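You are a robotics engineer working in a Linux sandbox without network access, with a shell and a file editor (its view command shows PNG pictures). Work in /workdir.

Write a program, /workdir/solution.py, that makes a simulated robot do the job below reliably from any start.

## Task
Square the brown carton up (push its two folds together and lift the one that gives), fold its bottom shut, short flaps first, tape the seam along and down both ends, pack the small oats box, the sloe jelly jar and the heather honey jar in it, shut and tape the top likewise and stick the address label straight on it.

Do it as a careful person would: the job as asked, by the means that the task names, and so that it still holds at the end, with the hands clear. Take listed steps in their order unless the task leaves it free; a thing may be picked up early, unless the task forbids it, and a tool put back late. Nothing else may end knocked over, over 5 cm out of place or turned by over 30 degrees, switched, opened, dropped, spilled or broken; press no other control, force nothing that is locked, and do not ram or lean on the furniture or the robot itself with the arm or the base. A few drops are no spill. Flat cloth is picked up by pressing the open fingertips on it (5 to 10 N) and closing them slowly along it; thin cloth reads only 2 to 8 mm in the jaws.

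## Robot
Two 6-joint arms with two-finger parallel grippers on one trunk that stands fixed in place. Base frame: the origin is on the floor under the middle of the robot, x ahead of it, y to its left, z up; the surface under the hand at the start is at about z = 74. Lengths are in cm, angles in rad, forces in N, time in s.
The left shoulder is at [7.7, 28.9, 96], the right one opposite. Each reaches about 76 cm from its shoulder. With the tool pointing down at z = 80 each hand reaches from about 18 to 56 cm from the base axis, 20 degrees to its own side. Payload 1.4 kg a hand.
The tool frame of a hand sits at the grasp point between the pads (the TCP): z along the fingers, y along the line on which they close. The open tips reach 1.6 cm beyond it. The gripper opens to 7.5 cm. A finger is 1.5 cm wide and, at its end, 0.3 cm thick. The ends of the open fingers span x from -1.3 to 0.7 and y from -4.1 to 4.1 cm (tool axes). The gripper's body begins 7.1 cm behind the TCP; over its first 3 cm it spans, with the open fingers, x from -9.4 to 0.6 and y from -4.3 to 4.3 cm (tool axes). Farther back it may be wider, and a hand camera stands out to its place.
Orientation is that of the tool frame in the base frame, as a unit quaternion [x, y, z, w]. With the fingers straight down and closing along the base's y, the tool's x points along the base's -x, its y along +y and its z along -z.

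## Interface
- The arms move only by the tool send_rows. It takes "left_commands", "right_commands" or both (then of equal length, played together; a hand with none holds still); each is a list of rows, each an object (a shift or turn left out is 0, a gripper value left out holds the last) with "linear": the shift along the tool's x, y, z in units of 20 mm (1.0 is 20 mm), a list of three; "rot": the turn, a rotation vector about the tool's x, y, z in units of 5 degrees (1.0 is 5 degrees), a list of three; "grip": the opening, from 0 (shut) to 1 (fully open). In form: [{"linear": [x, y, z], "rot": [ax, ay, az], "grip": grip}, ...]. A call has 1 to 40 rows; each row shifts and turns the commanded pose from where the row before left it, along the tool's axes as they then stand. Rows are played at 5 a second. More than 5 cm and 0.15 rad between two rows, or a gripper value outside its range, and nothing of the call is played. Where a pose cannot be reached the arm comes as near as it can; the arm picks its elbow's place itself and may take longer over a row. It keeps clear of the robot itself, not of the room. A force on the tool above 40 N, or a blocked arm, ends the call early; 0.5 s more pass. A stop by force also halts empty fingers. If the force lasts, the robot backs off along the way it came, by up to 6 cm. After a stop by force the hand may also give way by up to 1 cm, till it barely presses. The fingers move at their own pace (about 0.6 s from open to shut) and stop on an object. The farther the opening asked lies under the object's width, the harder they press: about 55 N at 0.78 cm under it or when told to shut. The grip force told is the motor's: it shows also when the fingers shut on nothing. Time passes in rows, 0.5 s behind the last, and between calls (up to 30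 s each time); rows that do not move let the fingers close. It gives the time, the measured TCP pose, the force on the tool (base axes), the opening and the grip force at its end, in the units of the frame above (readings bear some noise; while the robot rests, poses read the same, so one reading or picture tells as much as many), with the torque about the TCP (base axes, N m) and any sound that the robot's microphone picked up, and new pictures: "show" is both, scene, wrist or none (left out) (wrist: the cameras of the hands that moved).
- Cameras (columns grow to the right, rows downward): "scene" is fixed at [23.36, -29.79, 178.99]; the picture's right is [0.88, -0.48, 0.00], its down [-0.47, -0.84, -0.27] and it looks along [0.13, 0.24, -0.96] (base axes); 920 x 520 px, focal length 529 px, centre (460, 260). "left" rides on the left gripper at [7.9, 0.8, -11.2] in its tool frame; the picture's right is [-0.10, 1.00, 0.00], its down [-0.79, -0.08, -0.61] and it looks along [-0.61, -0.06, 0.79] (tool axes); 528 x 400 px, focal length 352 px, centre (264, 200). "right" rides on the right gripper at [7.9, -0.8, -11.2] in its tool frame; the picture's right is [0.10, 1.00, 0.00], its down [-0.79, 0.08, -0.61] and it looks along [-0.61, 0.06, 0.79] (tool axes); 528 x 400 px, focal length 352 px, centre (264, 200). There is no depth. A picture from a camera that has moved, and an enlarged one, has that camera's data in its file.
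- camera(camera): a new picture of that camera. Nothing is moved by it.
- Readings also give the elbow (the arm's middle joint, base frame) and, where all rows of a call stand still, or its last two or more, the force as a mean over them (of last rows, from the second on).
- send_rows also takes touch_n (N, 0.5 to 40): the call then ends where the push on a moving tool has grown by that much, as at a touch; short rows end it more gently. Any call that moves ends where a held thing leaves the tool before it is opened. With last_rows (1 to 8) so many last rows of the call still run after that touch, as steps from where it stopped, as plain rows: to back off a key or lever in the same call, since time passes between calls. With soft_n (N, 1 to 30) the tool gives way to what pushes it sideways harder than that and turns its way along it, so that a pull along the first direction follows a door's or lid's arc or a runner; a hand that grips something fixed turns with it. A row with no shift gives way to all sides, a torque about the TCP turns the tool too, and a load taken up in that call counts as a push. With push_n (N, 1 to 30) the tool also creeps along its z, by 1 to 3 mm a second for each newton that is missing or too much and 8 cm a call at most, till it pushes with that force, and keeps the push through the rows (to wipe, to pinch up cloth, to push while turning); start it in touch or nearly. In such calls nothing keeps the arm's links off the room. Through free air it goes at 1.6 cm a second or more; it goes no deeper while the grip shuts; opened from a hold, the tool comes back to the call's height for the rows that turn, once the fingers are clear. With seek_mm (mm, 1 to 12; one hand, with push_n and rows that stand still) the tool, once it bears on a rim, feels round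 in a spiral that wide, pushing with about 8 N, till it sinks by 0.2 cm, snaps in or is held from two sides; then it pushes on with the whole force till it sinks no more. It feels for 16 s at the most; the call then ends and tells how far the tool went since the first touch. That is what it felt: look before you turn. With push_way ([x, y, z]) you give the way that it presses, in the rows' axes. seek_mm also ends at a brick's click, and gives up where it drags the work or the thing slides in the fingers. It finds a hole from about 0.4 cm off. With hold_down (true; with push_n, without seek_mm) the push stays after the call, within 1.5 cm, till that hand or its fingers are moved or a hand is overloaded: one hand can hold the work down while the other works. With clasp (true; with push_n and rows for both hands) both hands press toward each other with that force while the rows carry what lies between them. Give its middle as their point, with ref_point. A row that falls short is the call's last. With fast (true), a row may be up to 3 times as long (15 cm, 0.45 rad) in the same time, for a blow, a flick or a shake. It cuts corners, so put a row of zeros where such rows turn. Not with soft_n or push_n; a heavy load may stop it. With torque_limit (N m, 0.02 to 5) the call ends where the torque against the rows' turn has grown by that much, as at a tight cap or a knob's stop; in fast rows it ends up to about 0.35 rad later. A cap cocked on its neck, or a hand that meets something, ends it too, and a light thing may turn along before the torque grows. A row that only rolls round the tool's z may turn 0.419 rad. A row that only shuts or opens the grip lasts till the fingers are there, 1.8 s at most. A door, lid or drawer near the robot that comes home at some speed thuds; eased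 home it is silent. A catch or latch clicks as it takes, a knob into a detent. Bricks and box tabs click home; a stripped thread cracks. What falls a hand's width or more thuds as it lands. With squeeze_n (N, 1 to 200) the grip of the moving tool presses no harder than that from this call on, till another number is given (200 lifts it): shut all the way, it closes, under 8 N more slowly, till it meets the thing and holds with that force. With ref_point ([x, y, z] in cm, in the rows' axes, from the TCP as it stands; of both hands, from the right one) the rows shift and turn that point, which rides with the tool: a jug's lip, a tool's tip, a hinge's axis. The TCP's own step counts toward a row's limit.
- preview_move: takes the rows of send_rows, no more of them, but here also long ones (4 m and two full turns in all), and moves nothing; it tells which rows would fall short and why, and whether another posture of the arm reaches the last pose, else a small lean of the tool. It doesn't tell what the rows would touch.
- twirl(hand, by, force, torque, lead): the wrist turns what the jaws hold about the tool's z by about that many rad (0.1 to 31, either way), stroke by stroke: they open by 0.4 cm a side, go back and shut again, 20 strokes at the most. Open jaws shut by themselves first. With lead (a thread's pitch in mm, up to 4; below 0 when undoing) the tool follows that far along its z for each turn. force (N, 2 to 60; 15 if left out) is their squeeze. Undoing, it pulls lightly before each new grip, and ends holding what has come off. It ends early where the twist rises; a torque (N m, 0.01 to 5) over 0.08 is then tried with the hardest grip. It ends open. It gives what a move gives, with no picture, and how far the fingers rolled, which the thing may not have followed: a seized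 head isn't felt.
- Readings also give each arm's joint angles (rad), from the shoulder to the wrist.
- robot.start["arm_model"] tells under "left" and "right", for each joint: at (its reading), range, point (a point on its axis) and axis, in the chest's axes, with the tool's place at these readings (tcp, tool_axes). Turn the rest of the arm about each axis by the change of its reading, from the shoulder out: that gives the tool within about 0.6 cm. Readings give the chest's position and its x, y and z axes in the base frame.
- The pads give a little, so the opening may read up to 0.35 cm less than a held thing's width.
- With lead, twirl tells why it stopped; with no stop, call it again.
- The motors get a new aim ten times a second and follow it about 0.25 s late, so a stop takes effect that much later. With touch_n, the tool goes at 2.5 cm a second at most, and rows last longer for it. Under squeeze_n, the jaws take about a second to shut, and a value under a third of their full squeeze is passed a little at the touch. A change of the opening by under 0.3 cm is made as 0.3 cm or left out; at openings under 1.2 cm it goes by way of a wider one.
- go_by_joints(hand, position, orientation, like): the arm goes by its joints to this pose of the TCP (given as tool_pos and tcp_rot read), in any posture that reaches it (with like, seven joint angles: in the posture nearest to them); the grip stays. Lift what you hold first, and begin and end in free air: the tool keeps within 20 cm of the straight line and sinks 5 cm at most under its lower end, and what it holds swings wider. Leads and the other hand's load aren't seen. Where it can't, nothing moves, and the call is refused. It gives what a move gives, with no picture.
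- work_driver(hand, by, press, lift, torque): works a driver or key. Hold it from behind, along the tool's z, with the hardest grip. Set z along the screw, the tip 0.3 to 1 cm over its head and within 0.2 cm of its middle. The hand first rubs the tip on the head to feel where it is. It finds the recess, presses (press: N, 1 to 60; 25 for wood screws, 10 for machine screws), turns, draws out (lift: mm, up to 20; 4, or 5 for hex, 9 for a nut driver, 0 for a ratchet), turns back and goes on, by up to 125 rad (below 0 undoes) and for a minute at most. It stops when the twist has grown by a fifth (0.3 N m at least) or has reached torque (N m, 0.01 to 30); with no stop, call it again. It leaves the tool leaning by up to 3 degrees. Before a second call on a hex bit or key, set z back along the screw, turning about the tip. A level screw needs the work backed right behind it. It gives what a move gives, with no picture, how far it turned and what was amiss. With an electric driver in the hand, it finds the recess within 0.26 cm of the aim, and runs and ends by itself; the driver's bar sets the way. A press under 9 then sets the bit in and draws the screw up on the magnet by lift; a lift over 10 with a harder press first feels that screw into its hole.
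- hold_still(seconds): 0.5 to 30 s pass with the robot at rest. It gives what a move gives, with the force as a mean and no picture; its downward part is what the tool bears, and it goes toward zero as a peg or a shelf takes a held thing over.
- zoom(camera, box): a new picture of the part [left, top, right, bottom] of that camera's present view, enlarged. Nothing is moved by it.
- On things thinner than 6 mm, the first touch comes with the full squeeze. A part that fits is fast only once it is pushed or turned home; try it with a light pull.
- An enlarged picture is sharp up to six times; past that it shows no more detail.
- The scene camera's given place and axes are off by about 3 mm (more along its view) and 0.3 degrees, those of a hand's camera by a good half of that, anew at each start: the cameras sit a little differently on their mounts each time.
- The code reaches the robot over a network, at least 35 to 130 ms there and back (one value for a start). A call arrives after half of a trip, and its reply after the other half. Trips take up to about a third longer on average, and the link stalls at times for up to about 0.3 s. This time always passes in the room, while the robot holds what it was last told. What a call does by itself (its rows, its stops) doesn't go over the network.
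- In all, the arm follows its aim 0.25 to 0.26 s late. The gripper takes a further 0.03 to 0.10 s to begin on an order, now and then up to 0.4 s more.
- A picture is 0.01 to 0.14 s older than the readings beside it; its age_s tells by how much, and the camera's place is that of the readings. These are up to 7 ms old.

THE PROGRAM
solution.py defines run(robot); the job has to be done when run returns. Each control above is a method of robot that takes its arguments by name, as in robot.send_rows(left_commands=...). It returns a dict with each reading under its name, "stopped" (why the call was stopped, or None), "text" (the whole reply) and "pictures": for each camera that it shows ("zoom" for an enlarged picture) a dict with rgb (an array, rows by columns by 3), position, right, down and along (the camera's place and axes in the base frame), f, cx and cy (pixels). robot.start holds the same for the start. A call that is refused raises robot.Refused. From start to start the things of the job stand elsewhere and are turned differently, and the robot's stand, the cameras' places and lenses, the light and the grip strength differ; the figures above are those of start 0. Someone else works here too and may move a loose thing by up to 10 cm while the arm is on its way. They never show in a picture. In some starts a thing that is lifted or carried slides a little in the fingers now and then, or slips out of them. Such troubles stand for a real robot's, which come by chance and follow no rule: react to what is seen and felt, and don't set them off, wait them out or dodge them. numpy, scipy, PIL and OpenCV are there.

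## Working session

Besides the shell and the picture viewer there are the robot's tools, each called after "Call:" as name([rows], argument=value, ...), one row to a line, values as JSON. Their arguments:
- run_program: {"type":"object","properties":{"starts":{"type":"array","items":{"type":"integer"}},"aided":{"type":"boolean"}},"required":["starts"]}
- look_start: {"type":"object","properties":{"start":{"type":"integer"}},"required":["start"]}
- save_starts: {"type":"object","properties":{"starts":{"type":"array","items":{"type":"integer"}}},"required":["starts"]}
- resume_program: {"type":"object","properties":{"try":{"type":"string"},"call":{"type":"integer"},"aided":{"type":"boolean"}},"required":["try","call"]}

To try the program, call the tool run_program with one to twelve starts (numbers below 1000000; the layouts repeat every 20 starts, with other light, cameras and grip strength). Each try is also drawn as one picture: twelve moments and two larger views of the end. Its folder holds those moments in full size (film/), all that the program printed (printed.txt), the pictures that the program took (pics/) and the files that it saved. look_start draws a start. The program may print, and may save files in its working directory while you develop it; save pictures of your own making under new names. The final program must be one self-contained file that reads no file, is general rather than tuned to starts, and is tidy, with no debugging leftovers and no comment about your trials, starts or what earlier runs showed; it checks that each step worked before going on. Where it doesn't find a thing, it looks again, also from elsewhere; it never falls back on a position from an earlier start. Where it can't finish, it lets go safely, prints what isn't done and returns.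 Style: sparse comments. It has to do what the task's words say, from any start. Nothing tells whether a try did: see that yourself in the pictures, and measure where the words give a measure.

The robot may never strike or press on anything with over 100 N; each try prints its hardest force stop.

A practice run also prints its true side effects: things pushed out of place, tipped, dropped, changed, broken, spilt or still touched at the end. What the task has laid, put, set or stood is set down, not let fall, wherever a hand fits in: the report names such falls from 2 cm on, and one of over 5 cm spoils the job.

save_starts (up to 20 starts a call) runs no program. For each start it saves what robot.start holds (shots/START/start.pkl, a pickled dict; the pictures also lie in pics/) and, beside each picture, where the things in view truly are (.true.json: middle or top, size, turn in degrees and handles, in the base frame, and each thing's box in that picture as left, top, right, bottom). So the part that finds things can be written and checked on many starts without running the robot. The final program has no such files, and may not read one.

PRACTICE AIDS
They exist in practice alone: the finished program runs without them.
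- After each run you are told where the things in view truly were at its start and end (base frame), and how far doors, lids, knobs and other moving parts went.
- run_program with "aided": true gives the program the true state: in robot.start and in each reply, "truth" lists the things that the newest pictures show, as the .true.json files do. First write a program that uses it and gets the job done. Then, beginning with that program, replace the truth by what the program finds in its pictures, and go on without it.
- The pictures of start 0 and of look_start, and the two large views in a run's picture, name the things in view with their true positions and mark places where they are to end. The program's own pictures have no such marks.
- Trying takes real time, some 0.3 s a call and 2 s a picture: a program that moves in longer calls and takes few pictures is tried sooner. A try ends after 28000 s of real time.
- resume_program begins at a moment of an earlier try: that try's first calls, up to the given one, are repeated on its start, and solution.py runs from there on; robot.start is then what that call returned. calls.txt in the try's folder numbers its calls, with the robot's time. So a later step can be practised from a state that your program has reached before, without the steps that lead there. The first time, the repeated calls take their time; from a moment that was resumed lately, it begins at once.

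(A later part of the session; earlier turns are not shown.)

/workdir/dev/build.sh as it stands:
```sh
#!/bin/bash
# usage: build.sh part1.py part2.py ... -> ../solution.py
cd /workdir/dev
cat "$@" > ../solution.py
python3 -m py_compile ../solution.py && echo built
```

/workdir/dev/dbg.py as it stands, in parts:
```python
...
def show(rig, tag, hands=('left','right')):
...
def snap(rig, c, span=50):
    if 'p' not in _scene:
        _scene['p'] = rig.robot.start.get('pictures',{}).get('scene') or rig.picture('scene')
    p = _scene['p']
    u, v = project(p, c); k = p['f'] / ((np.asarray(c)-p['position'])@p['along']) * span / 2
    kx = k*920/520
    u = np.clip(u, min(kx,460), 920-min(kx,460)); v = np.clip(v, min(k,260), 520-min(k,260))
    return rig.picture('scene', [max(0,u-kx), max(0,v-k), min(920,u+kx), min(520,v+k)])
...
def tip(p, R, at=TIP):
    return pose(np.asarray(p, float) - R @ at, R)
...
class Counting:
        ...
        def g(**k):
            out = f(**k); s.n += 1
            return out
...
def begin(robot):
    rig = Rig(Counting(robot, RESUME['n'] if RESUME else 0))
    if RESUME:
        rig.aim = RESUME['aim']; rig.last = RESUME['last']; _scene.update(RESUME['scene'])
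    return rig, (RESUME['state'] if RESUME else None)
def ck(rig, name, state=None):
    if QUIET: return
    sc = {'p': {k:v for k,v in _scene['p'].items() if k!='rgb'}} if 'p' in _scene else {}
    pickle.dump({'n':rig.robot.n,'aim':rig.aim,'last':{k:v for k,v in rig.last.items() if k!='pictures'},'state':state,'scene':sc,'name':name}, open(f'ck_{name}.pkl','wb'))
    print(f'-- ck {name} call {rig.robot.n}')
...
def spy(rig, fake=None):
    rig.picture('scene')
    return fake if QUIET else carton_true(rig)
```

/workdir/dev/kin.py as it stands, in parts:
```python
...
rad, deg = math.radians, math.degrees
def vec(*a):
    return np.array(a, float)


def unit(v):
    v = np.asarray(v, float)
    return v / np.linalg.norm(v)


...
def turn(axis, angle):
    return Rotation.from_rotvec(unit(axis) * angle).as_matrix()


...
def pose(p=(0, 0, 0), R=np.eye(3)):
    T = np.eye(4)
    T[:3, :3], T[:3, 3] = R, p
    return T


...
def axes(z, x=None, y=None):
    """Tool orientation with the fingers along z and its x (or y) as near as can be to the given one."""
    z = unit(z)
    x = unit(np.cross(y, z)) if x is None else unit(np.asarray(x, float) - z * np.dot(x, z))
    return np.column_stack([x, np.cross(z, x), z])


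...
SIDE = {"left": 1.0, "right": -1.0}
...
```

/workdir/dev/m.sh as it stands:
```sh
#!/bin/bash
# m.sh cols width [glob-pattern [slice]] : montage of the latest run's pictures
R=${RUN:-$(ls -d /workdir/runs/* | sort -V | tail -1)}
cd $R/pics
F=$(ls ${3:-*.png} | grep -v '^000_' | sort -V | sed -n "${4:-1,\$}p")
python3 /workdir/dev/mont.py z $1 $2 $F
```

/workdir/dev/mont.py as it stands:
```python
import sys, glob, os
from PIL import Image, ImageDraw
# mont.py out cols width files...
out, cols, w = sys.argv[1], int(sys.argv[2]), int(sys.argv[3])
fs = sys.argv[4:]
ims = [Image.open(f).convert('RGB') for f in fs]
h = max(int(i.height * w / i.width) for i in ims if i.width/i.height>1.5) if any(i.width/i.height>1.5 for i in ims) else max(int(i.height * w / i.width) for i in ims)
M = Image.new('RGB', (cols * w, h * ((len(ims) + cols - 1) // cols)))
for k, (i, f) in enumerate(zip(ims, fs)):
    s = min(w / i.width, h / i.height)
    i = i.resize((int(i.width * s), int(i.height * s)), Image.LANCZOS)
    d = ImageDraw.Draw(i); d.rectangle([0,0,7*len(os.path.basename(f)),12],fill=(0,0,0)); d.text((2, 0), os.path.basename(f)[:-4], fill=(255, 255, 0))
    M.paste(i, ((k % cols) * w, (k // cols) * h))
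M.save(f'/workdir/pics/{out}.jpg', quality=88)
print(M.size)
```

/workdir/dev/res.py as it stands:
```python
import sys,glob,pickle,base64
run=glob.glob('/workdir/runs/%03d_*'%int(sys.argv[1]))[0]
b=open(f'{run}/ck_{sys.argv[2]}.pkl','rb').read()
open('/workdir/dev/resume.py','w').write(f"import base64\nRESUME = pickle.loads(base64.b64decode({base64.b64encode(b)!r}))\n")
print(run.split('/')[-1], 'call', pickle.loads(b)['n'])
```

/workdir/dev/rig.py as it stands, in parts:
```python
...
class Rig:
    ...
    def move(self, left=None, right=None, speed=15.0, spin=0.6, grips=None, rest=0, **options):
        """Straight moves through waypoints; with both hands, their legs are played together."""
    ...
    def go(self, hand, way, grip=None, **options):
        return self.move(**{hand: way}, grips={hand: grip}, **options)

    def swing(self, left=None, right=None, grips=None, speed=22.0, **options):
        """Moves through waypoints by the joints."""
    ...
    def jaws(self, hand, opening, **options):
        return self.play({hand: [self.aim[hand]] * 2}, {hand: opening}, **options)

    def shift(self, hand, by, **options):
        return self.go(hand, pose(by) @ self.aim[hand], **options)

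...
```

Call:
resume_program(try="020_start0", call=48, aided=true)

```text
start 0: the program ran to its end; ended at 121 s after 28 calls; force stops 0; side effects: none; picture: runs/021_start0/film.png
truly, at the start (base frame, cm): brown carton middle [39.6, -16.6, 74.2], turned -102.0 degrees; small oats box middle [27.4, 16.5, 75.8], turned 49.0 degrees; brown carton inside top [35.2, -15.6, 81.8], turned -102.0 degrees; sloe jelly jar middle [29.7, 4.3, 77.1], turned 36.0 degrees; heather honey jar middle [37.1, 23.5, 77.1], turned -93.0 degrees; address label middle [51.0, 15.4, 81.5], turned -59.0 degrees; brown carton left bottom flap middle [32.0, -11.3, 74.8], turned to 0.0 degrees (shut 90.0, open 0.0); brown carton front bottom flap middle [30.9, -14.6, 74.2], turned to 0.0 degrees (shut 90.0, open 0.0); brown carton left wall middle [40.3, -13.1, 74.8], turned to 2.0 degrees (shut 90.0, open 0.0); brown carton left top flap middle [48.6, -15.0, 74.8], turned to 0.0 degrees (shut 90.0, open 0.0); brown carton back bottom flap middle [27.7, -29.3, 75.1], turned to 0.0 degrees (shut 90.0, open 0.0); brown carton front top flap middle [48.2, -18.5, 74.2], turned to 0.0 degrees (shut 90.0, open 0.0); label feeder middle [53.2, 16.7, 77.7], turned -59.0 degrees; brown carton back wall middle [36.3, -31.2, 75.1], turned to 178.0 degrees (shut 90.0, open 0.0); brown carton back top flap middle [45.0, -33.1, 75.1], turned to 0.0 degrees (shut 90.0, open 0.0)
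truly, at the end (base frame, cm): brown carton middle [29.5, -25.2, 86.6], turned -48.0 degrees; small oats box middle [27.4, 16.5, 75.8], turned 49.0 degrees; brown carton inside top [35.1, -20.1, 91.1], turned -48.0 degrees; sloe jelly jar middle [29.7, 4.3, 77.1], turned 36.0 degrees; address label middle [51.0, 15.4, 81.5], turned -59.0 degrees; brown carton back bottom flap middle [44.7, -23.4, 95.5], turned to -1.5 degrees (shut 90.0, open 0.0); brown carton right bottom flap middle [44.4, -32.3, 95.1], turned to 5.6 degrees (shut 90.0, open 0.0); brown carton left bottom flap middle [29.7, -16.5, 95.1], turned to 7.7 degrees (shut 90.0, open 0.0); brown carton front bottom flap middle [29.3, -25.3, 95.5], turned to -2.6 degrees (shut 90.0, open 0.0); brown carton back wall middle [44.7, -23.5, 86.6], turned to 126.7 degrees (shut 90.0, open 0.0); brown carton left wall middle [29.7, -16.0, 86.6], turned to 53.3 degrees (shut 90.0, open 0.0); brown carton right wall middle [44.5, -32.7, 86.6], turned to 53.3 degrees (shut 90.0, open 0.0); brown carton left top flap middle [29.6, -15.9, 78.2], turned to -1.3 degrees (shut 90.0, open 0.0); brown carton back top flap middle [44.6, -23.5, 77.8], turned to 0.5 degrees (shut 90.0, open 0.0); brown carton right top flap middle [44.5, -32.7, 78.2], turned to -0.9 degrees (shut 90.0, open 0.0); brown carton front top flap middle [29.5, -25.2, 77.8], turned to 1.1 degrees (shut 90.0, open 0.0)
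truly, parts that move: brown carton left bottom flap turns from 90 (shut) to 0 (open) degrees: 0 at the start, 0 to 23.1 on the way, 7.7 at the end; brown carton front bottom flap turns from 90 (shut) to 0 (open) degrees: 0 at the start, -13.6 to 0 on the way, -2.6 at the end; brown carton left wall turns from 90 (shut) to 0 (open) degrees: 2 at the start, 2 to 86.4 on the way, 53.3 at the end; brown carton left top flap turns from 90 (shut) to 0 (open) degrees: 0 at the start, -4.2 to 0 on the way, -1.3 at the end; brown carton back bottom flap turns from 90 (shut) to 0 (open) degrees: 0 at the start, -10.7 to 0 on the way, -1.5 at the end; brown carton front top flap turns from 90 (shut) to 0 (open) degrees: 0 at the start, 0 to 1.4 on the way, 1.1 at the end; brown carton back wall turns from 90 (shut) to 0 (open) degrees: 178 at the start, 93.6 to 178 on the way, 126.7 at the end; brown carton back top flap turns from 90 (shut) to 0 (open) degrees: 0 at the start, -0.5 to 1.2 on the way, 0.5 at the end
   carton o[ 39.9 -18.4  86.6] yaw-80 c[ 0.  0. -1.] th56.4 cost0.01 fB=-1 kB=-1 lB=0 rB=1 kT=1 lT=-1 rT=-1
[79.8] out | l [39.9 -3.2 97.1] e[ 0.3  0.2 -0.4] r0.7 F[ 4 -2  1] w7.50 | r [ 39.9 -33.6  97.4] e[ 0.2 -0.2  0.1] r0.4 F[ 2 -1  0] w7.47
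   carton o[ 41.2 -19.1  86.6] yaw-65 c[-0. -0. -1.] th51.3 cost0.02 fB=-5 kB=-2 lB=10 rB=7 fT=1 lT=-1 rT=-1
   carton o[ 40.4 -18.2  86.6] yaw-57 c[-0. -0. -1.] th53.3 cost0.02 fB=-10 kB=-3 lB=19 rB=8 fT=1 lT=-1 rT=-1
   carton o[ 40.  -18.4  86.6] yaw-53 c[-0. -0. -1.] th51.2 cost0.01 fB=-13 kB=-8 lB=22 rB=14 fT=1 lT=-1 rT=-1
[85.7] 90 | l [37.2 -8.8 95.8] e[-1.3  2.9  2.7] r4.2 F[-3  7  9] w7.47 | r [ 44.3 -27.6  95.5] e[ 3.5 -2.4  2.4] r10.3 F[ 2 -6  6] w7.44
   carton o[ 40.1 -18.7  86.6] yaw-50 c[ 0.  0. -1.] th51.5 cost0.02 fB=-14 kB=-11 lB=23 rB=19 kT=1 lT=-1 rT=-1
-- ck short call 61
   carton o[ 39.8 -21.5  86.6] yaw-46 c[-0.  0. -1.] th48.4 cost0.02 fB=-4 kB=-2 lB=8 rB=6 kT=-0 lT=-1 rT=-1
[90.4] 125 | l [ 38.7 -11.   93.7] e[ 0.5 -0.5  2.8] r4.5 F[-3  8  4] w7.47 | r [ 42.5 -25.6  92.6] e[1.5 0.7 1.8] r4.8 F[2 0 6] w7.44
   carton o[ 38.4 -22.6  86.6] yaw-43 c[ 0.01  0.01 -1.  ] th47.8 cost0.03 fB=-12 kB=-7 lB=19 rB=6 kT=-0 lT=-4 rT=-1
   carton o[ 37.3 -24.3  86.6] yaw-45 c[-0. -0. -1.] th52.6 cost0.01 fB=-3 kB=-2 lB=8 rB=6 kT=-0 lT=-1 rT=-1
[96.9] 165 | l [ 38.2 -10.2  97.2] e[-0.   0.1 -0.6] r1.1 F[ 2 -3  1] w7.50 | r [ 43.9 -26.4  91.6] e[2.6 1.6 2.6] r8.2 F[0 0 7] w7.44
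   carton o[ 39.2 -23.6  87.6] yaw-44 c[-0.11 -0.11 -0.99] th59.3 cost0.02 fB=-2 kB=-8 lB=8 rB=6 fT=1 kT=0 rT=-1
   carton o[ 37.1 -24.3  86.6] yaw-48 c[ 0.  0. -1.] th53.4 cost0.02 fB=-3 kB=-2 lB=8 rB=6 kT=0 lT=-1 rT=-1
   carton o[ 37.1 -24.3  86.6] yaw-48 c[ 0.  0. -1.] th53.4 cost0.02 fB=-3 kB=-2 lB=8 rB=6 kT=0 lT=-1 rT=-1
```

```bash
cd /workdir/dev; ./m.sh 2 640 '*zoom.png'
```

```text
(1280, 722)
```

View /workdir/pics/z.jpg

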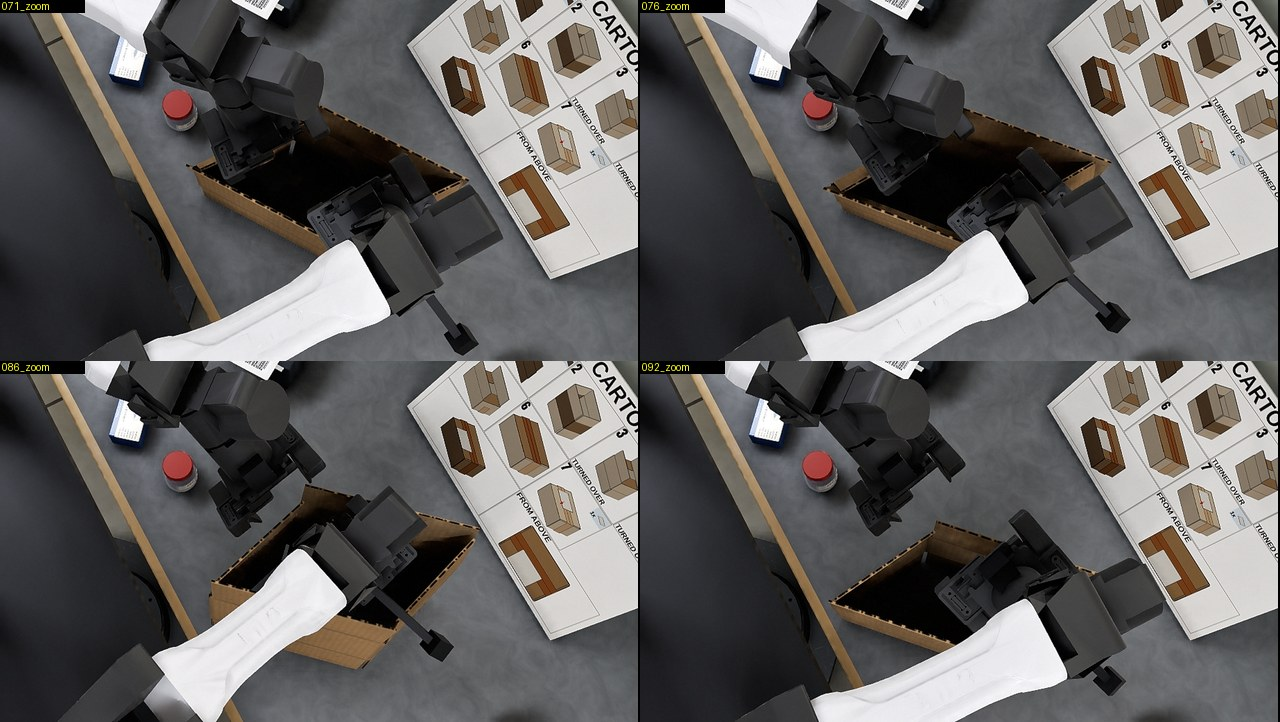

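```bash
cd /workdir/dev; cat > e10.py <<'E'

def run(robot):
    rig, st = begin(robot)
    o, a, b, c, th, fl = spy(rig, (vec(41.2,-19.2,86.6), turn(Z,rad(-96))@X, turn(Z,rad(-6))@X, -Z, rad(38.5), {}))
    a = unit(a*[1,1,0]); b = np.cross(Z,a)
    def grip(h, th, o=o, a=a, up=0):
        b = np.cross(Z,a); s = a*math.cos(th)+b*math.sin(th); k = -SIDE[h]
        p = o + k*(7.5*s+0.17*b+6.5*a) + (10.6+up)*Z
        return pose(p, axes(-Z-k*a*math.tan(rad(30))+b*math.tan(rad(12)), x=k*a))
    G = lambda *a_, **k: {h:grip(h,*a_,**k) for h in SIDE}
    many = lambda Gs: {h:[g[h] for g in Gs] for h in SIDE}
    rig.shift('left', 10*Z+4*Y)
    rig.swing(**G(th,up=5), grips={'left':5,'right':5})
    rig.move(**G(th), speed=6); show(rig,'in'); snap(rig,o+8*Z,50)
    rig.move(**G(th), grips={'left':0,'right':0}, squeeze_n=25)
    o2, a2 = vec(39,-17,86.6), -Y
    rig.move(**many([G(th,up=0.8)]+[G(rad(t),o2,a2,0.8) for t in (60,80,100,115,133)]), speed=10); show(rig,'133'); spy(rig); snap(rig,o+8*Z,50)
    rig.move(**many([G(rad(t),o2,a2,0.8) for t in (110,88)]+[G(rad(88),o2,a2,0)]), speed=10); show(rig,'88'); spy(rig)
    rig.move(**G(rad(88),o2,a2,0), grips={'left':4,'right':4}); rig.move(**G(rad(88),o2,a2,5)); 
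    o, a, b, c, th, fl = spy(rig,(o2,a2,X,c,rad(80),{})); a = unit(a*[1,1,0]); b = np.cross(Z,a)
    ck(rig,'square')
    def push(h, phi, th, r=5.0, tilt=25, out=0.0, up=0, fwd=10):
        m = (a*math.sin(th)-b*math.cos(th))*SIDE[h]; s = a*math.cos(th)+b*math.sin(th)
        H = o - SIDE[h]*11*a + 4.62*Z; f = rad(phi)
        p = H + r*(m*math.sin(f)+Z*math.cos(f)) + (0.5+out)*(-m*math.cos(f)+Z*math.sin(f)) + up*Z
        return tip(p, axes(-Z+m*math.tan(rad(tilt))+b*math.tan(rad(fwd)), x=-m))
    def both(*ks, **o): return rig.move(**{h:[push(h,*k) for k in ks] for h in SIDE}, **o)
    both((0,th,5,35,4,4), grips={'left':4,'right':4})
    both((0,th,5,35,3)); show(rig,'out')
    both((10,th,5,30),(30,th,5,25), speed=6); spy(rig)
    both((50,rad(85),5,25), speed=6); spy(rig); snap(rig,o+8*Z,45)
    both((70,rad(90),5,25), speed=6); spy(rig)
    both((90,rad(90),5,25), speed=6); show(rig,'90'); spy(rig); snap(rig,o+8*Z,45)
    ck(rig,'short',(o,a,b))
    both((90,rad(90),5,35,0,7), speed=6); spy(rig)
    both((90,rad(90),5,25),(110,rad(90),4,20),(125,rad(90),4,15), speed=6); show(rig,'125'); spy(rig)
    both((90,rad(90),4,25),(90,rad(90),4,35,0,7), speed=6); spy(rig)
    rig.go('left', push('left',90,rad(90),4,45,0,5))
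    rig.go('right', [push('right',90,rad(90),4,15),push('right',125,rad(90),4,5),push('right',150,rad(90),4,0),push('right',165,rad(90),4,0)], speed=6); show(rig,'165'); spy(rig); snap(rig,o+8*Z,45)
    rig.go('right', [push('right',125,rad(90),4,5),push('right',90,rad(90),4,25),push('right',90,rad(90),4,35,0,7)], speed=6); spy(rig)
    rig.robot.hold_still(seconds=20); spy(rig); snap(rig,o+8*Z,45)
E
python3 res.py 19 stand; ./build.sh kin.py rig.py dbg.py resume.py e10.py; python3 mock.py 0
```

```text
019_start0 call 35
built
mock time 34 calls 41
```

Call:
resume_program(try="019_start0", call=35, aided=true)

```text
start 0: the program ran to its end; ended at 109 s after 41 calls; force stops 0; side effects: none; picture: runs/022_start0/film.png
truly, at the start (base frame, cm): brown carton middle [39.6, -16.6, 74.2], turned -102.0 degrees; small oats box middle [27.4, 16.5, 75.8], turned 49.0 degrees; brown carton inside top [35.2, -15.6, 81.8], turned -102.0 degrees; sloe jelly jar middle [29.7, 4.3, 77.1], turned 36.0 degrees; heather honey jar middle [37.1, 23.5, 77.1], turned -93.0 degrees; address label middle [51.0, 15.4, 81.5], turned -59.0 degrees; brown carton left bottom flap middle [32.0, -11.3, 74.8], turned to 0.0 degrees (shut 90.0, open 0.0); brown carton front bottom flap middle [30.9, -14.6, 74.2], turned to 0.0 degrees (shut 90.0, open 0.0); brown carton left wall middle [40.3, -13.1, 74.8], turned to 2.0 degrees (shut 90.0, open 0.0); brown carton left top flap middle [48.6, -15.0, 74.8], turned to 0.0 degrees (shut 90.0, open 0.0); brown carton back bottom flap middle [27.7, -29.3, 75.1], turned to 0.0 degrees (shut 90.0, open 0.0); brown carton front top flap middle [48.2, -18.5, 74.2], turned to 0.0 degrees (shut 90.0, open 0.0); label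 feeder middle [53.2, 16.7, 77.7], turned -59.0 degrees; brown carton back wall middle [36.3, -31.2, 75.1], turned to 178.0 degrees (shut 90.0, open 0.0); brown carton back top flap middle [45.0, -33.1, 75.1], turned to 0.0 degrees (shut 90.0, open 0.0)
truly, at the end (base frame, cm): brown carton middle [45.6, -8.2, 74.3], turned -38.0 degrees; small oats box middle [27.4, 16.5, 75.8], turned 49.0 degrees; sloe jelly jar middle [29.7, 4.3, 77.1], turned 36.0 degrees; heather honey jar middle [37.1, 23.5, 77.1], turned -93.0 degrees; address label middle [51.0, 15.4, 81.5], turned -59.0 degrees; brown carton back bottom flap middle [48.1, -21.2, 86.1], turned to -1.2 degrees (shut 90.0, open 0.0); brown carton left bottom flap middle [35.8, -11.2, 80.1], turned to 5.1 degrees (shut 90.0, open 0.0); brown carton back wall middle [53.6, -14.2, 85.9], turned to 131.6 degrees (shut 90.0, open 0.0); brown carton left wall middle [40.8, -4.3, 80.2], turned to 48.4 degrees (shut 90.0, open 0.0); brown carton right bottom flap middle [53.1, -24.7, 80.1], turned to 1.1 degrees (shut 90.0, open 0.0); brown carton front bottom flap middle [40.2, -15.2, 74.3], turned to -2.3 degrees (shut 90.0, open 0.0); brown carton left top flap middle [46.0, 2.4, 80.1], turned to -0.9 degrees (shut 90.0, open 0.0); brown carton back top flap middle [59.0, -7.2, 85.7], turned to -0.1 degrees (shut 90.0, open 0.0); brown carton right wall middle [58.4, -18.0, 80.0], turned to 48.4 degrees (shut 90.0, open 0.0); brown carton front top flap middle [51.1, -1.2, 74.2], turned to 0.8 degrees (shut 90.0, open 0.0); brown carton right top flap middle [63.6, -11.3, 79.8], turned to 0.7 degrees (shut 90.0, open 0.0)
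truly, parts that move: brown carton left bottom flap turns from 90 (shut) to 0 (open) degrees: 0 at the start, -2.6 to 20.2 on the way, 5.1 at the end; brown carton front bottom flap turns from 90 (shut) to 0 (open) degrees: 0 at the start, -14.2 to 0 on the way, -2.3 at the end; brown carton left wall turns from 90 (shut) to 0 (open) degrees: 2 at the start, 2 to 123.1 on the way, 48.4 at the end; brown carton left top flap turns from 90 (shut) to 0 (open) degrees: 0 at the start, -1.4 to 0 on the way, -0.9 at the end; brown carton back bottom flap turns from 90 (shut) to 0 (open) degrees: 0 at the start, -11.6 to 9.4 on the way, -1.2 at the end; brown carton front top flap turns from 90 (shut) to 0 (open) degrees: 0 at the start, -6.5 to 4 on the way, 0.8 at the end; brown carton back wall turns from 90 (shut) to 0 (open) degrees: 178 at the start, 56.9 to 178 on the way, 131.6 at the end; brown carton back top flap turns from 90 (shut) to 0 (open) degrees: 0 at the start, -0.4 to 4.8 on the way, -0.1 at the end
l [ 33.3 -14.4  98.5] e[-0.   1.2  0.5] r2.6 F[-4  8 -2] w0.28 | r [ 45.8 -18.6  98.9] e[ 1.2 -0.2  0.9] r2.7 F[4 0 3] w0.28
   carton o[ 41.8 -18.6  87.7] yaw-89 c[ 0.13  0.03 -0.99] th123.2 cost0.02 fB=-6 kB=9 lB=-3 rB=-2 fT=3 kT=-0 lT=-1
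[62.2] 88 | l [ 31.8 -10.9  97.8] e[ 0.5 -0.7  0.7] r2.3 F[ 2 -4  4] w0.28 | r [ 46.9 -23.9  98.8] e[ 0.2 -0.1  1.6] r2.3 F[1 0 5] w0.28
   carton o[ 41.5 -19.8  87.5] yaw-90 c[ 0.13  0.   -0.99] th89.8 cost0.03 fB=-8 kB=8 lB=-2 rB=-2 fT=4 kT=-0 lT=-1 rT=-1
   carton o[ 40.9 -21.4  86.6] yaw-81 c[-0. -0. -1.] th70.7 cost0.02 fB=-1 kB=2 lB=-2 rB=-1 fT=2 kT=-0 lT=-1 rT=-1
-- ck square call 49
[67.4] out | l [40.2 -5.7 98.2] e[0.3 0.3 0.8] r0.9 F[1 0 2] w4.00 | r [ 41.5 -36.9  97. ] e[-0.  -0.2 -0.3] r0.8 F[ 2 -2  2] w4.00
   carton o[ 41.8 -21.5  86.6] yaw-76 c[ 0.  0. -1.] th68.1 cost0.01 fB=-3 kB=-3 lB=13 rB=13 kT=0 lT=-1 rT=-1
   carton o[ 40.3 -21.4  86.6] yaw-61 c[ 0.  0. -1.] th61.3 cost0.02 fB=-7 kB=-6 lB=19 rB=16 kT=0 lT=-1 rT=-1
   carton o[ 41.  -21.5  86.6] yaw-50 c[ 0.  0. -1.] th52.6 cost0.02 fB=-10 kB=-9 lB=19 rB=17 kT=0 lT=-1 rT=-1
[73.2] 90 | l [ 39.3 -13.1  96. ] e[-0.4  1.6  2.9] r1.1 F[-1  3  8] w3.97 | r [ 44.7 -30.2  95.5] e[ 3.  -2.1  2.4] r9.0 F[ 1 -5  8] w3.97
   carton o[ 41.4 -22.   86.6] yaw-45 c[ 0. -0. -1.] th42.4 cost0.02 fB=-14 kB=-12 lB=20 rB=17 kT=0 lT=-1 rT=-1
-- ck short call 61
   carton o[ 40.9 -21.9  86.9] yaw-42 c[ 0.03  0.04 -1.  ] th40.1 cost0.02 fB=-6 kB=-5 lB=10 rB=8 fT=1 lT=-1 rT=-1
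[78.0] 125 | l [ 39.6 -13.6  94.6] e[-0.1  1.   0.1] r4.9 F[0 1 9] w3.94 | r [ 46.2 -28.3  98. ] e[4.5 0.  0.3] r22.4 F[-8 -1 21] w3.97 // left hand out of reach, approached as far as the arm can: row 9 (row 9: the arm can't take that pose from this posture; short by 0.6 cm and 0.052 rad)
   carton o[ 42.9 -22.4  86.6] yaw-34 c[ 0.  0. -1.] th27.7 cost0.03 fB=-14 kB=-7 lB=16 rB=9 fT=-6 kT=5 lT=-1 rT=-3
   carton o[ 44.1 -23.8  86.6] yaw-32 c[-0. -0. -1.] th29.0 cost0.02 fB=-11 kB=-5 lB=8 rB=7 fT=-0 kT=0 lT=-1 rT=-1
[84.9] 165 | l [ 39.4 -12.9  94.7] e[-0.1  0.3 -3.1] r8.5 F[ 1 -2  0] w4.00 | r [ 41.8 -34.2  82.9] e[-0.3 -3.2 -6.2] r17.1 F[ 0  1 -1] w4.00
   carton o[ 49.6 -11.2  80.1] yaw-38 c[ 0.62  0.79 -0.02] th48.4 cost0.02 fB=-2 kB=-1 lB=5 rB=1 fT=1 kT=-0 lT=-1
   carton o[ 49.6 -11.2  80.1] yaw-38 c[ 0.61  0.79 -0.02] th48.4 cost0.02 fB=-2 kB=-1 lB=5 rB=1 fT=1 kT=-0 lT=-1 rT=1
   carton o[ 49.6 -11.2  80.1] yaw-38 c[ 0.61  0.79 -0.02] th48.4 cost0.02 fB=-2 kB=-1 lB=5 rB=1 fT=1 kT=-0 lT=-1 rT=1
```

```bash
cd /workdir/dev; ./m.sh 3 520 '*zoom.png'
```

```text
(1560, 879)
```

View /workdir/pics/z.jpg

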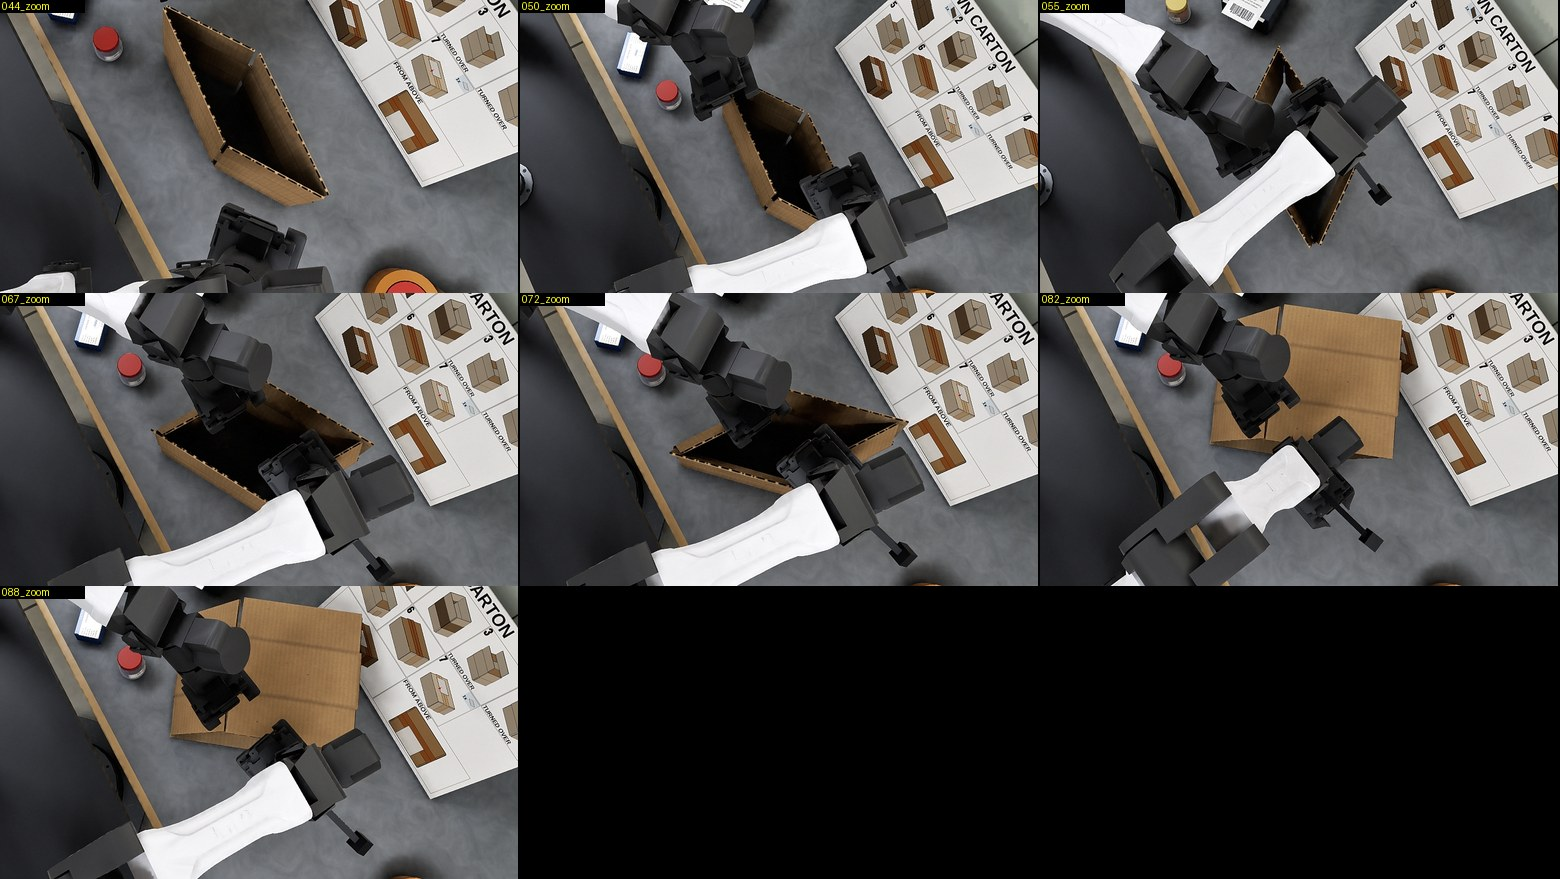

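```bash
cd /workdir/dev; cat > e11.py <<'E'

def run(robot):
    rig, st = begin(robot)
    o, a, b, c, th, fl = spy(rig, (vec(40.9,-21.4,86.6), turn(Z,rad(-81))@X, turn(Z,rad(9))@X, -Z, rad(70.7), {}))
    a = unit(a*[1,1,0]); b = np.cross(Z,a)
    F = o - 7.5*(a*math.cos(th)+b*math.sin(th))
    hold = lambda F, a, up=0: pose(F - 0.17*np.cross(Z,a) - 6*a + (10.6+up)*Z, axes(-Z+a*math.tan(rad(35))+np.cross(Z,a)*0.05, x=-a))
    def push(h, phi, r=5.0, tilt=25, out=0.0, up=0, fwd=10):
        m = a*SIDE[h]
        H = o - 11*m + 4.62*Z; f = rad(phi)
        p = H + r*(m*math.sin(f)+Z*math.cos(f)) + (0.5+out)*(-m*math.cos(f)+Z*math.sin(f)) + up*Z
        return tip(p, axes(-Z+m*math.tan(rad(tilt))+b*math.tan(rad(fwd)), x=-m))
    rig.move(left=hold(F,a,5), right=pose(8*a+2*Z)@rig.aim['right'], grips={'left':5,'right':6}); rig.go('left', hold(F,a), speed=6); rig.jaws('left',0)
    F, a, b = vec(31.5,-16,86.6), -Y, X; o = F+7.5*b
    rig.go('left', [pose(0.3*Z)@rig.aim['left'], hold(F,a,0.3), hold(F,a)], speed=6); spy(rig)
    P = lambda h,*ks,**k: rig.go(h,[push(h,*k_) for k_ in ks],speed=6,**k)
    rig.go('right',[push('right',0,5,35,8,4), push('right',0,5,35,8)])
    P('right',(0,5,30)); spy(rig)
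    P('right',(25,5,25)); spy(rig); snap(rig,o+8*Z,45)
    P('right',(45,5,25)); spy(rig)
    P('right',(65,5,25)); spy(rig)
    P('right',(90,5,25)); show(rig,'90'); spy(rig); snap(rig,o+8*Z,45)
    P('right',(90,5,35,0,7)); spy(rig)
    P('right',(90,5,25),(110,4,20),(125,4,15)); show(rig,'125'); spy(rig)
    P('right',(90,4,25),(90,4,35,0,7)); spy(rig)
    rig.go('right',[push('right',*k) for k in ((90,4,15),(125,4,5),(150,4,0),(165,4,0))], grip=3, speed=6); show(rig,'165'); spy(rig); snap(rig,o+8*Z,45)
    P('right',(125,4,5),(90,4,25),(90,4,35,0,7)); spy(rig)
    ck(rig,'right',(o,a,b))
    rig.jaws('left',4); rig.go('left',hold(F,a,6)); spy(rig); snap(rig,o+8*Z,45)
E
python3 res.py 22 square; ./build.sh kin.py rig.py dbg.py resume.py e11.py; python3 mock.py 0
```

```text
022_start0 call 49
built
MOCK call 2 right room -0.02 [-0.16  0.48  0.98  1.55  1.03 -1.75] [ 47.9 -31.7 104.2]
MOCK call 7 right room -0.02 [-0.39  0.24  1.45  1.56  0.95 -2.05] [ 38.8 -36.6 101.4]
mock time 28 calls 34
```

Call:
resume_program(try="022_start0", call=49, aided=true)

```text
start 0: the program ran to its end; ended at 99 s after 34 calls; force stops 0; side effects: none; picture: runs/023_start0/film.png
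truly, at the start (base frame, cm): brown carton middle [39.6, -16.6, 74.2], turned -102.0 degrees; small oats box middle [27.4, 16.5, 75.8], turned 49.0 degrees; brown carton inside top [35.2, -15.6, 81.8], turned -102.0 degrees; sloe jelly jar middle [29.7, 4.3, 77.1], turned 36.0 degrees; heather honey jar middle [37.1, 23.5, 77.1], turned -93.0 degrees; address label middle [51.0, 15.4, 81.5], turned -59.0 degrees; brown carton left bottom flap middle [32.0, -11.3, 74.8], turned to 0.0 degrees (shut 90.0, open 0.0); brown carton front bottom flap middle [30.9, -14.6, 74.2], turned to 0.0 degrees (shut 90.0, open 0.0); brown carton left wall middle [40.3, -13.1, 74.8], turned to 2.0 degrees (shut 90.0, open 0.0); brown carton left top flap middle [48.6, -15.0, 74.8], turned to 0.0 degrees (shut 90.0, open 0.0); brown carton back bottom flap middle [27.7, -29.3, 75.1], turned to 0.0 degrees (shut 90.0, open 0.0); brown carton front top flap middle [48.2, -18.5, 74.2], turned to 0.0 degrees (shut 90.0, open 0.0); label feeder middle [53.2, 16.7, 77.7], turned -59.0 degrees; brown carton back wall middle [36.3, -31.2, 75.1], turned to 178.0 degrees (shut 90.0, open 0.0); brown carton back top flap middle [45.0, -33.1, 75.1], turned to 0.0 degrees (shut 90.0, open 0.0)
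truly, at the end (base frame, cm): brown carton middle [30.6, -15.7, 86.6], turned -93.0 degrees; small oats box middle [27.4, 16.5, 75.8], turned 49.0 degrees; brown carton inside top [38.2, -16.1, 91.1], turned -93.0 degrees; sloe jelly jar middle [29.7, 4.3, 77.1], turned 36.0 degrees; heather honey jar middle [37.1, 23.5, 77.1], turned -93.0 degrees; address label middle [51.0, 15.4, 81.5], turned -59.0 degrees; brown carton right bottom flap middle [38.0, -23.8, 91.5], turned to 87.6 degrees (shut 90.0, open 0.0); brown carton front bottom flap middle [30.5, -15.7, 95.5], turned to -1.3 degrees (shut 90.0, open 0.0); brown carton back bottom flap middle [45.8, -17.1, 95.5], turned to 1.5 degrees (shut 90.0, open 0.0); brown carton left bottom flap middle [38.8, -5.2, 95.1], turned to -1.3 degrees (shut 90.0, open 0.0); brown carton right wall middle [37.7, -27.6, 86.6], turned to 87.4 degrees (shut 90.0, open 0.0); brown carton back wall middle [45.9, -17.1, 86.6], turned to 92.6 degrees (shut 90.0, open 0.0); brown carton left wall middle [38.8, -5.2, 86.6], turned to 87.4 degrees (shut 90.0, open 0.0); brown carton right top flap middle [37.6, -27.6, 78.2], turned to -0.9 degrees (shut 90.0, open 0.0); brown carton back top flap middle [45.8, -17.1, 77.8], turned to 0.5 degrees (shut 90.0, open 0.0); brown carton front top flap middle [30.5, -15.7, 77.8], turned to -0.6 degrees (shut 90.0, open 0.0)
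truly, parts that move: brown carton left bottom flap turns from 90 (shut) to 0 (open) degrees: 0 at the start, -2.6 to 1.3 on the way, -1.3 at the end; brown carton front bottom flap turns from 90 (shut) to 0 (open) degrees: 0 at the start, -11.3 to 0 on the way, -1.3 at the end; brown carton left wall turns from 90 (shut) to 0 (open) degrees: 2 at the start, 2 to 123.1 on the way, 87.4 at the end; brown carton left top flap turns from 90 (shut) to 0 (open) degrees: 0 at the start, -1.4 to 0 on the way, -1.2 at the end; brown carton back bottom flap turns from 90 (shut) to 0 (open) degrees: 0 at the start, -0.9 to 9.4 on the way, 1.5 at the end; brown carton front top flap turns from 90 (shut) to 0 (open) degrees: 0 at the start, -3 to 4.5 on the way, -0.6 at the end; brown carton back wall turns from 90 (shut) to 0 (open) degrees: 178 at the start, 56.9 to 178 on the way, 92.6 at the end; brown carton back top flap turns from 90 (shut) to 0 (open) degrees: 0 at the start, -0.4 to 1.7 on the way, 0.5 at the end
   carton o[ 40.9 -21.4  86.6] yaw-81 c[-0. -0. -1.] th70.7 cost0.02 fB=-1 kB=2 lB=-2 rB=-1 fT=2 kT=-0 lT=-1 rT=-1
   carton o[ 38.4 -19.2  87. ] yaw-92 c[ 0.04  0.   -1.  ] th69.1 cost0.02 fB=-3 kB=2 lB=-2 rB=-1 fT=1 kT=-0 lT=-1 rT=-1
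   carton o[ 38.8 -17.1  86.7] yaw-92 c[ 0.  0. -1.] th85.2 cost0.02 fB=-6 kB=2 lB=-2 rB=8 fT=4 kT=-0 lT=-1 rT=-1
   carton o[ 38.9 -14.8  86.7] yaw-92 c[ 0.  0. -1.] th101.6 cost0.02 fB=-5 kB=2 lB=-1 rB=14 fT=3 lT=-1 rT=-1
   carton o[ 38.7 -14.   86.7] yaw-92 c[ 0.01  0.   -1.  ] th108.1 cost0.02 fB=-5 kB=2 lB=-1 rB=21 fT=2 lT=-1 rT=-1
   carton o[ 38.8 -13.7  86.6] yaw-91 c[-0. -0. -1.] th108.5 cost0.01 fB=-6 kB=2 lB=-1 rB=25 fT=1 lT=-1 rT=-1
[82.8] 90 | l [31.1 -9.4 96.7] e[-0.2  0.6 -0.5] r2.2 F[0 2 0] w0.31 | r [ 41.2 -24.6  95.3] e[ 2.4 -1.7  2.2] r7.7 F[ 1 -7 10] w5.95
   carton o[ 38.8 -13.3  86.6] yaw-91 c[-0.  0. -1.] th106.9 cost0.01 fB=-7 kB=2 lB=-1 rB=28 fT=1 lT=-1 rT=-1
   carton o[ 38.6 -13.1  86.7] yaw-91 c[ 0.  0. -1.] th108.5 cost0.03 fB=-5 kB=2 lB=-1 rB=23 fT=1 lT=-1 rT=-1
[87.5] 125 | l [31.3 -9.1 96.6] e[-0.   0.9 -0.5] r2.8 F[-1  2  1] w0.31 | r [ 42.  -24.3  95. ] e[ 3.2 -0.3  4.2] r9.8 F[ 0 -6 17] w5.95
   carton o[ 39.2 -12.9  86.6] yaw-90 c[-0.  0. -1.] th106.5 cost0.03 fB=-9 kB=2 lB=-1 rB=34 fT=-3 lT=-1 rT=-1
   carton o[ 39.  -14.   86.7] yaw-91 c[ 0.  0. -1.] th98.2 cost0.02 fB=-5 kB=2 lB=-1 rB=22 fT=1 lT=-1 rT=-1
[93.0] 165 | l [30.8 -9.4 96.8] e[-0.5  0.6 -0.4] r2.1 F[ 1 -1  0] w0.28 | r [ 40.3 -23.9  90.3] e[1.6 1.8 1.3] r5.1 F[0 3 3] w3.16
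   carton o[ 38.1 -16.5  86.7] yaw-94 c[-0.01  0.   -1.  ] th86.6 cost0.06 fB=-5 kB=2 lB=-1 rB=130 fT=-1 kT=0 rT=-1
   carton o[ 38.2 -16.4  86.8] yaw-93 c[ 0.01 -0.   -1.  ] th87.4 cost0.04 fB=-5 kB=2 lB=-1 rB=88 fT=-1 kT=0 lT=-1 rT=-1
-- ck right call 79
   carton o[ 38.2 -16.4  86.6] yaw-93 c[-0.  0. -1.] th87.5 cost0.03 fB=-1 kB=2 lB=-1 rB=88 fT=-1 kT=0 rT=-1
```

```bash
cd /workdir/dev; ./m.sh 3 440 '*zoom.png'
```

```text
(1320, 496)
```

View /workdir/pics/z.jpg

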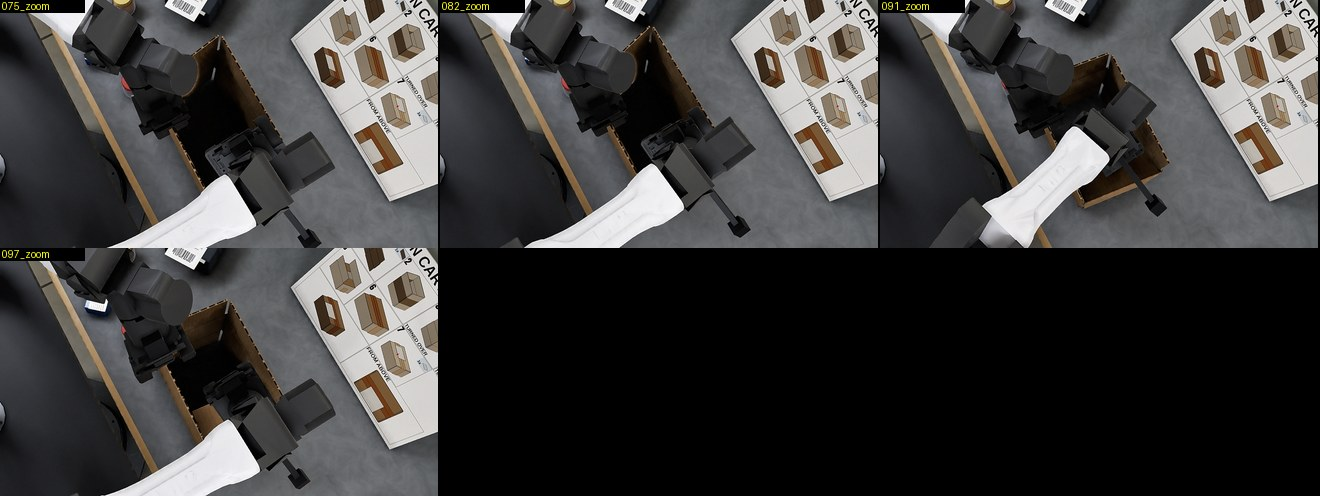

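```bash
cd /workdir/dev; cat > e12.py <<'E'

def run(robot):
    rig, st = begin(robot)
    o, a, b, c, th, fl = spy(rig, (vec(40.9,-21.4,86.6), turn(Z,rad(-81))@X, turn(Z,rad(9))@X, -Z, rad(70.7), {}))
    a = unit(a*[1,1,0]); b = np.cross(Z,a)
    def push(h, phi, r=5.0, tilt=38, out=0.0, up=0, fwd=8):
        t = th + (rad(90)-th)*np.clip(phi/70,0,1)
        m = (a*math.sin(t)-b*math.cos(t))*SIDE[h]
        H = o - SIDE[h]*11*a + 4.62*Z; f = rad(phi)
        p = H + r*(m*math.sin(f)+Z*math.cos(f)) + (0.5+out)*(-m*math.cos(f)+Z*math.sin(f)) + up*Z
        return tip(p, axes(-Z+m*math.tan(rad(tilt))+b*math.tan(rad(fwd)), x=-m))
    def both(*ks, **o): return rig.move(**{h:[push(h,*k) for k in ks] for h in SIDE}, **o)
    both((0,6.4,40,3,3), grips={'left':0,'right':0})
    both((0,6.4,40,2)); show(rig,'out')
    both((0,6.4),(20,5.7), speed=6); spy(rig)
    both((45,4.9), speed=6); spy(rig); snap(rig,o+8*Z,45)
    both((70,4.2), speed=6); spy(rig)
    both((90,3.9), speed=6); show(rig,'90'); spy(rig); snap(rig,o+8*Z,45)
    both((115,3.7,30),(138,3.6,25), speed=6); show(rig,'138'); spy(rig)
    both((90,4,30),(90,4,38,0,8), speed=6); spy(rig); snap(rig,o+8*Z,45)
    ck(rig,'short',(o,a,b))
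E
python3 res.py 22 square; ./build.sh kin.py rig.py dbg.py resume.py e12.py; python3 mock.py 0
```

```text
022_start0 call 49
built
MOCK call 2 right room -0.01 [-0.41  0.34  1.33  1.54  0.84 -1.88] [ 41.6 -36.9 101.7]
MOCK call 16 right room -0.05 [-0.18  0.36  1.32  1.59  0.91 -2.  ] [ 42.  -29.5 100.9]
mock time 11 calls 18
```

Call:
resume_program(try="022_start0", call=49, aided=true)

```text
start 0: the program ran to its end; ended at 78 s after 18 calls; force stops 0; side effects: parcel right bottom is still touched; parcel front bottom is still touched; picture: runs/024_start0/film.png
truly, at the start (base frame, cm): brown carton middle [39.6, -16.6, 74.2], turned -102.0 degrees; small oats box middle [27.4, 16.5, 75.8], turned 49.0 degrees; brown carton inside top [35.2, -15.6, 81.8], turned -102.0 degrees; sloe jelly jar middle [29.7, 4.3, 77.1], turned 36.0 degrees; heather honey jar middle [37.1, 23.5, 77.1], turned -93.0 degrees; address label middle [51.0, 15.4, 81.5], turned -59.0 degrees; brown carton left bottom flap middle [32.0, -11.3, 74.8], turned to 0.0 degrees (shut 90.0, open 0.0); brown carton front bottom flap middle [30.9, -14.6, 74.2], turned to 0.0 degrees (shut 90.0, open 0.0); brown carton left wall middle [40.3, -13.1, 74.8], turned to 2.0 degrees (shut 90.0, open 0.0); brown carton left top flap middle [48.6, -15.0, 74.8], turned to 0.0 degrees (shut 90.0, open 0.0); brown carton back bottom flap middle [27.7, -29.3, 75.1], turned to 0.0 degrees (shut 90.0, open 0.0); brown carton front top flap middle [48.2, -18.5, 74.2], turned to 0.0 degrees (shut 90.0, open 0.0); label feeder middle [53.2, 16.7, 77.7], turned -59.0 degrees; brown carton back wall middle [36.3, -31.2, 75.1], turned to 178.0 degrees (shut 90.0, open 0.0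); brown carton back top flap middle [45.0, -33.1, 75.1], turned to 0.0 degrees (shut 90.0, open 0.0)
truly, at the end (base frame, cm): brown carton middle [32.4, -23.0, 86.8], turned -30.0 degrees; small oats box middle [27.4, 16.5, 75.8], turned 49.0 degrees; brown carton inside top [36.2, -16.2, 91.1], turned -30.0 degrees; sloe jelly jar middle [29.7, 4.3, 77.1], turned 36.0 degrees; address label middle [51.0, 15.4, 81.5], turned -59.0 degrees; brown carton right bottom flap middle [49.4, -27.5, 95.5], turned to 1.4 degrees (shut 90.0, open 0.0); brown carton left bottom flap middle [30.4, -16.2, 95.1], turned to 1.4 degrees (shut 90.0, open 0.0); brown carton back bottom flap middle [47.4, -21.0, 95.7], turned to 0.6 degrees (shut 90.0, open 0.0); brown carton front bottom flap middle [32.3, -22.7, 95.7], turned to -0.1 degrees (shut 90.0, open 0.0); brown carton right wall middle [49.5, -27.9, 87.1], turned to 35.7 degrees (shut 90.0, open 0.0); brown carton left wall middle [30.4, -16.4, 86.6], turned to 35.7 degrees (shut 90.0, open 0.0); brown carton back wall middle [47.5, -21.2, 86.8], turned to 144.3 degrees (shut 90.0, open 0.0); brown carton right top flap middle [49.5, -28.2, 78.6], turned to -0.9 degrees (shut 90.0, open 0.0); brown carton left top flap middle [30.4, -16.6, 78.1], turned to -1.2 degrees (shut 90.0, open 0.0); brown carton back top flap middle [47.5, -21.5, 78.0], turned to 0.1 degrees (shut 90.0, open 0.0); brown carton front top flap middle [32.4, -23.3, 78.0], turned to -0.4 degrees (shut 90.0, open 0.0)
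truly, parts that move: brown carton left bottom flap turns from 90 (shut) to 0 (open) degrees: 0 at the start, -1.5 to 3.6 on the way, 1.4 at the end; brown carton front bottom flap turns from 90 (shut) to 0 (open) degrees: 0 at the start, -2.2 to 0 on the way, -0.1 at the end; brown carton left wall turns from 90 (shut) to 0 (open) degrees: 2 at the start, 2 to 70.6 on the way, 35.7 at the end; brown carton left top flap turns from 90 (shut) to 0 (open) degrees: 0 at the start, -1.2 to 0 on the way, -1.2 at the end; brown carton back bottom flap turns from 90 (shut) to 0 (open) degrees: 0 at the start, -0.9 to 1.5 on the way, 0.6 at the end; brown carton front top flap turns from 90 (shut) to 0 (open) degrees: 0 at the start, -0.4 to 1.8 on the way, -0.4 at the end; brown carton back wall turns from 90 (shut) to 0 (open) degrees: 178 at the start, 109.4 to 178 on the way, 144.3 at the end; brown carton back top flap turns from 90 (shut) to 0 (open) degrees: 0 at the start, -0.4 to 0.1 on the way, 0.1 at the end
   carton o[ 40.9 -21.4  86.6] yaw-81 c[-0. -0. -1.] th70.7 cost0.02 fB=-1 kB=2 lB=-2 rB=-1 fT=2 kT=-0 lT=-1 rT=-1
[68.0] out | l [40.  -6.7 99.2] e[0.2 0.2 0.5] r0.9 F[1 0 2] w0.00 | r [ 41.7 -36.   98.3] e[-0.  -0.2 -0.4] r0.8 F[ 3 -2  0] w0.00
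   carton o[ 39.6 -21.6  86.6] yaw-57 c[-0. -0. -1.] th54.6 cost0.02 fB=-1 kB=1 lB=2 rB=2 fT=1 kT=-0 lT=-1 rT=-1
   carton o[ 40.4 -21.5  86.6] yaw-43 c[ 0.  0. -1.] th42.2 cost0.01 fB=-1 kB=1 lB=2 rB=2 kT=-0 lT=-1 rT=-1
   carton o[ 40.6 -21.7  86.6] yaw-38 c[ 0. -0. -1.] th36.3 cost0.01 fB=-1 kB=0 lB=3 rB=2 kT=-0 lT=-1 rT=-1
[73.2] 90 | l [ 39.8 -13.   94.1] e[0.3 0.3 1.2] r1.2 F[0 1 2] w0.00 | r [ 42.4 -29.9  93.6] e[ 0.4 -0.4  0.7] r1.6 F[ 0 -2  3] w0.00
   carton o[ 40.6 -21.7  86.6] yaw-36 c[ 0.  0. -1.] th34.5 cost0.01 fB=-1 kB=-0 lB=3 rB=2 kT=-0 lT=-1 rT=-1
[75.0] 138 | l [ 39.6 -12.5  92.7] e[ 0.3 -0.1  2.4] r3.1 F[-3  7  2] w0.00 | r [ 43.2 -30.4  92. ] e[ 1.1 -0.   1.7] r4.1 F[ 1 -3  8] w0.00
   carton o[ 39.9 -21.7  86.6] yaw-32 c[ 0.  0. -1.] th23.4 cost0.01 fB=-2 kB=-1 lB=4 rB=2 kT=-0 lT=-1 rT=-1
   carton o[ 40.  -22.1  86.8] yaw-33 c[-0.02 -0.03 -1.  ] th35.3 cost0.03 fB=-0 kB=1 lB=1 rB=1 fT=-0 kT=0 lT=-1 rT=-1
-- ck short call 67
```

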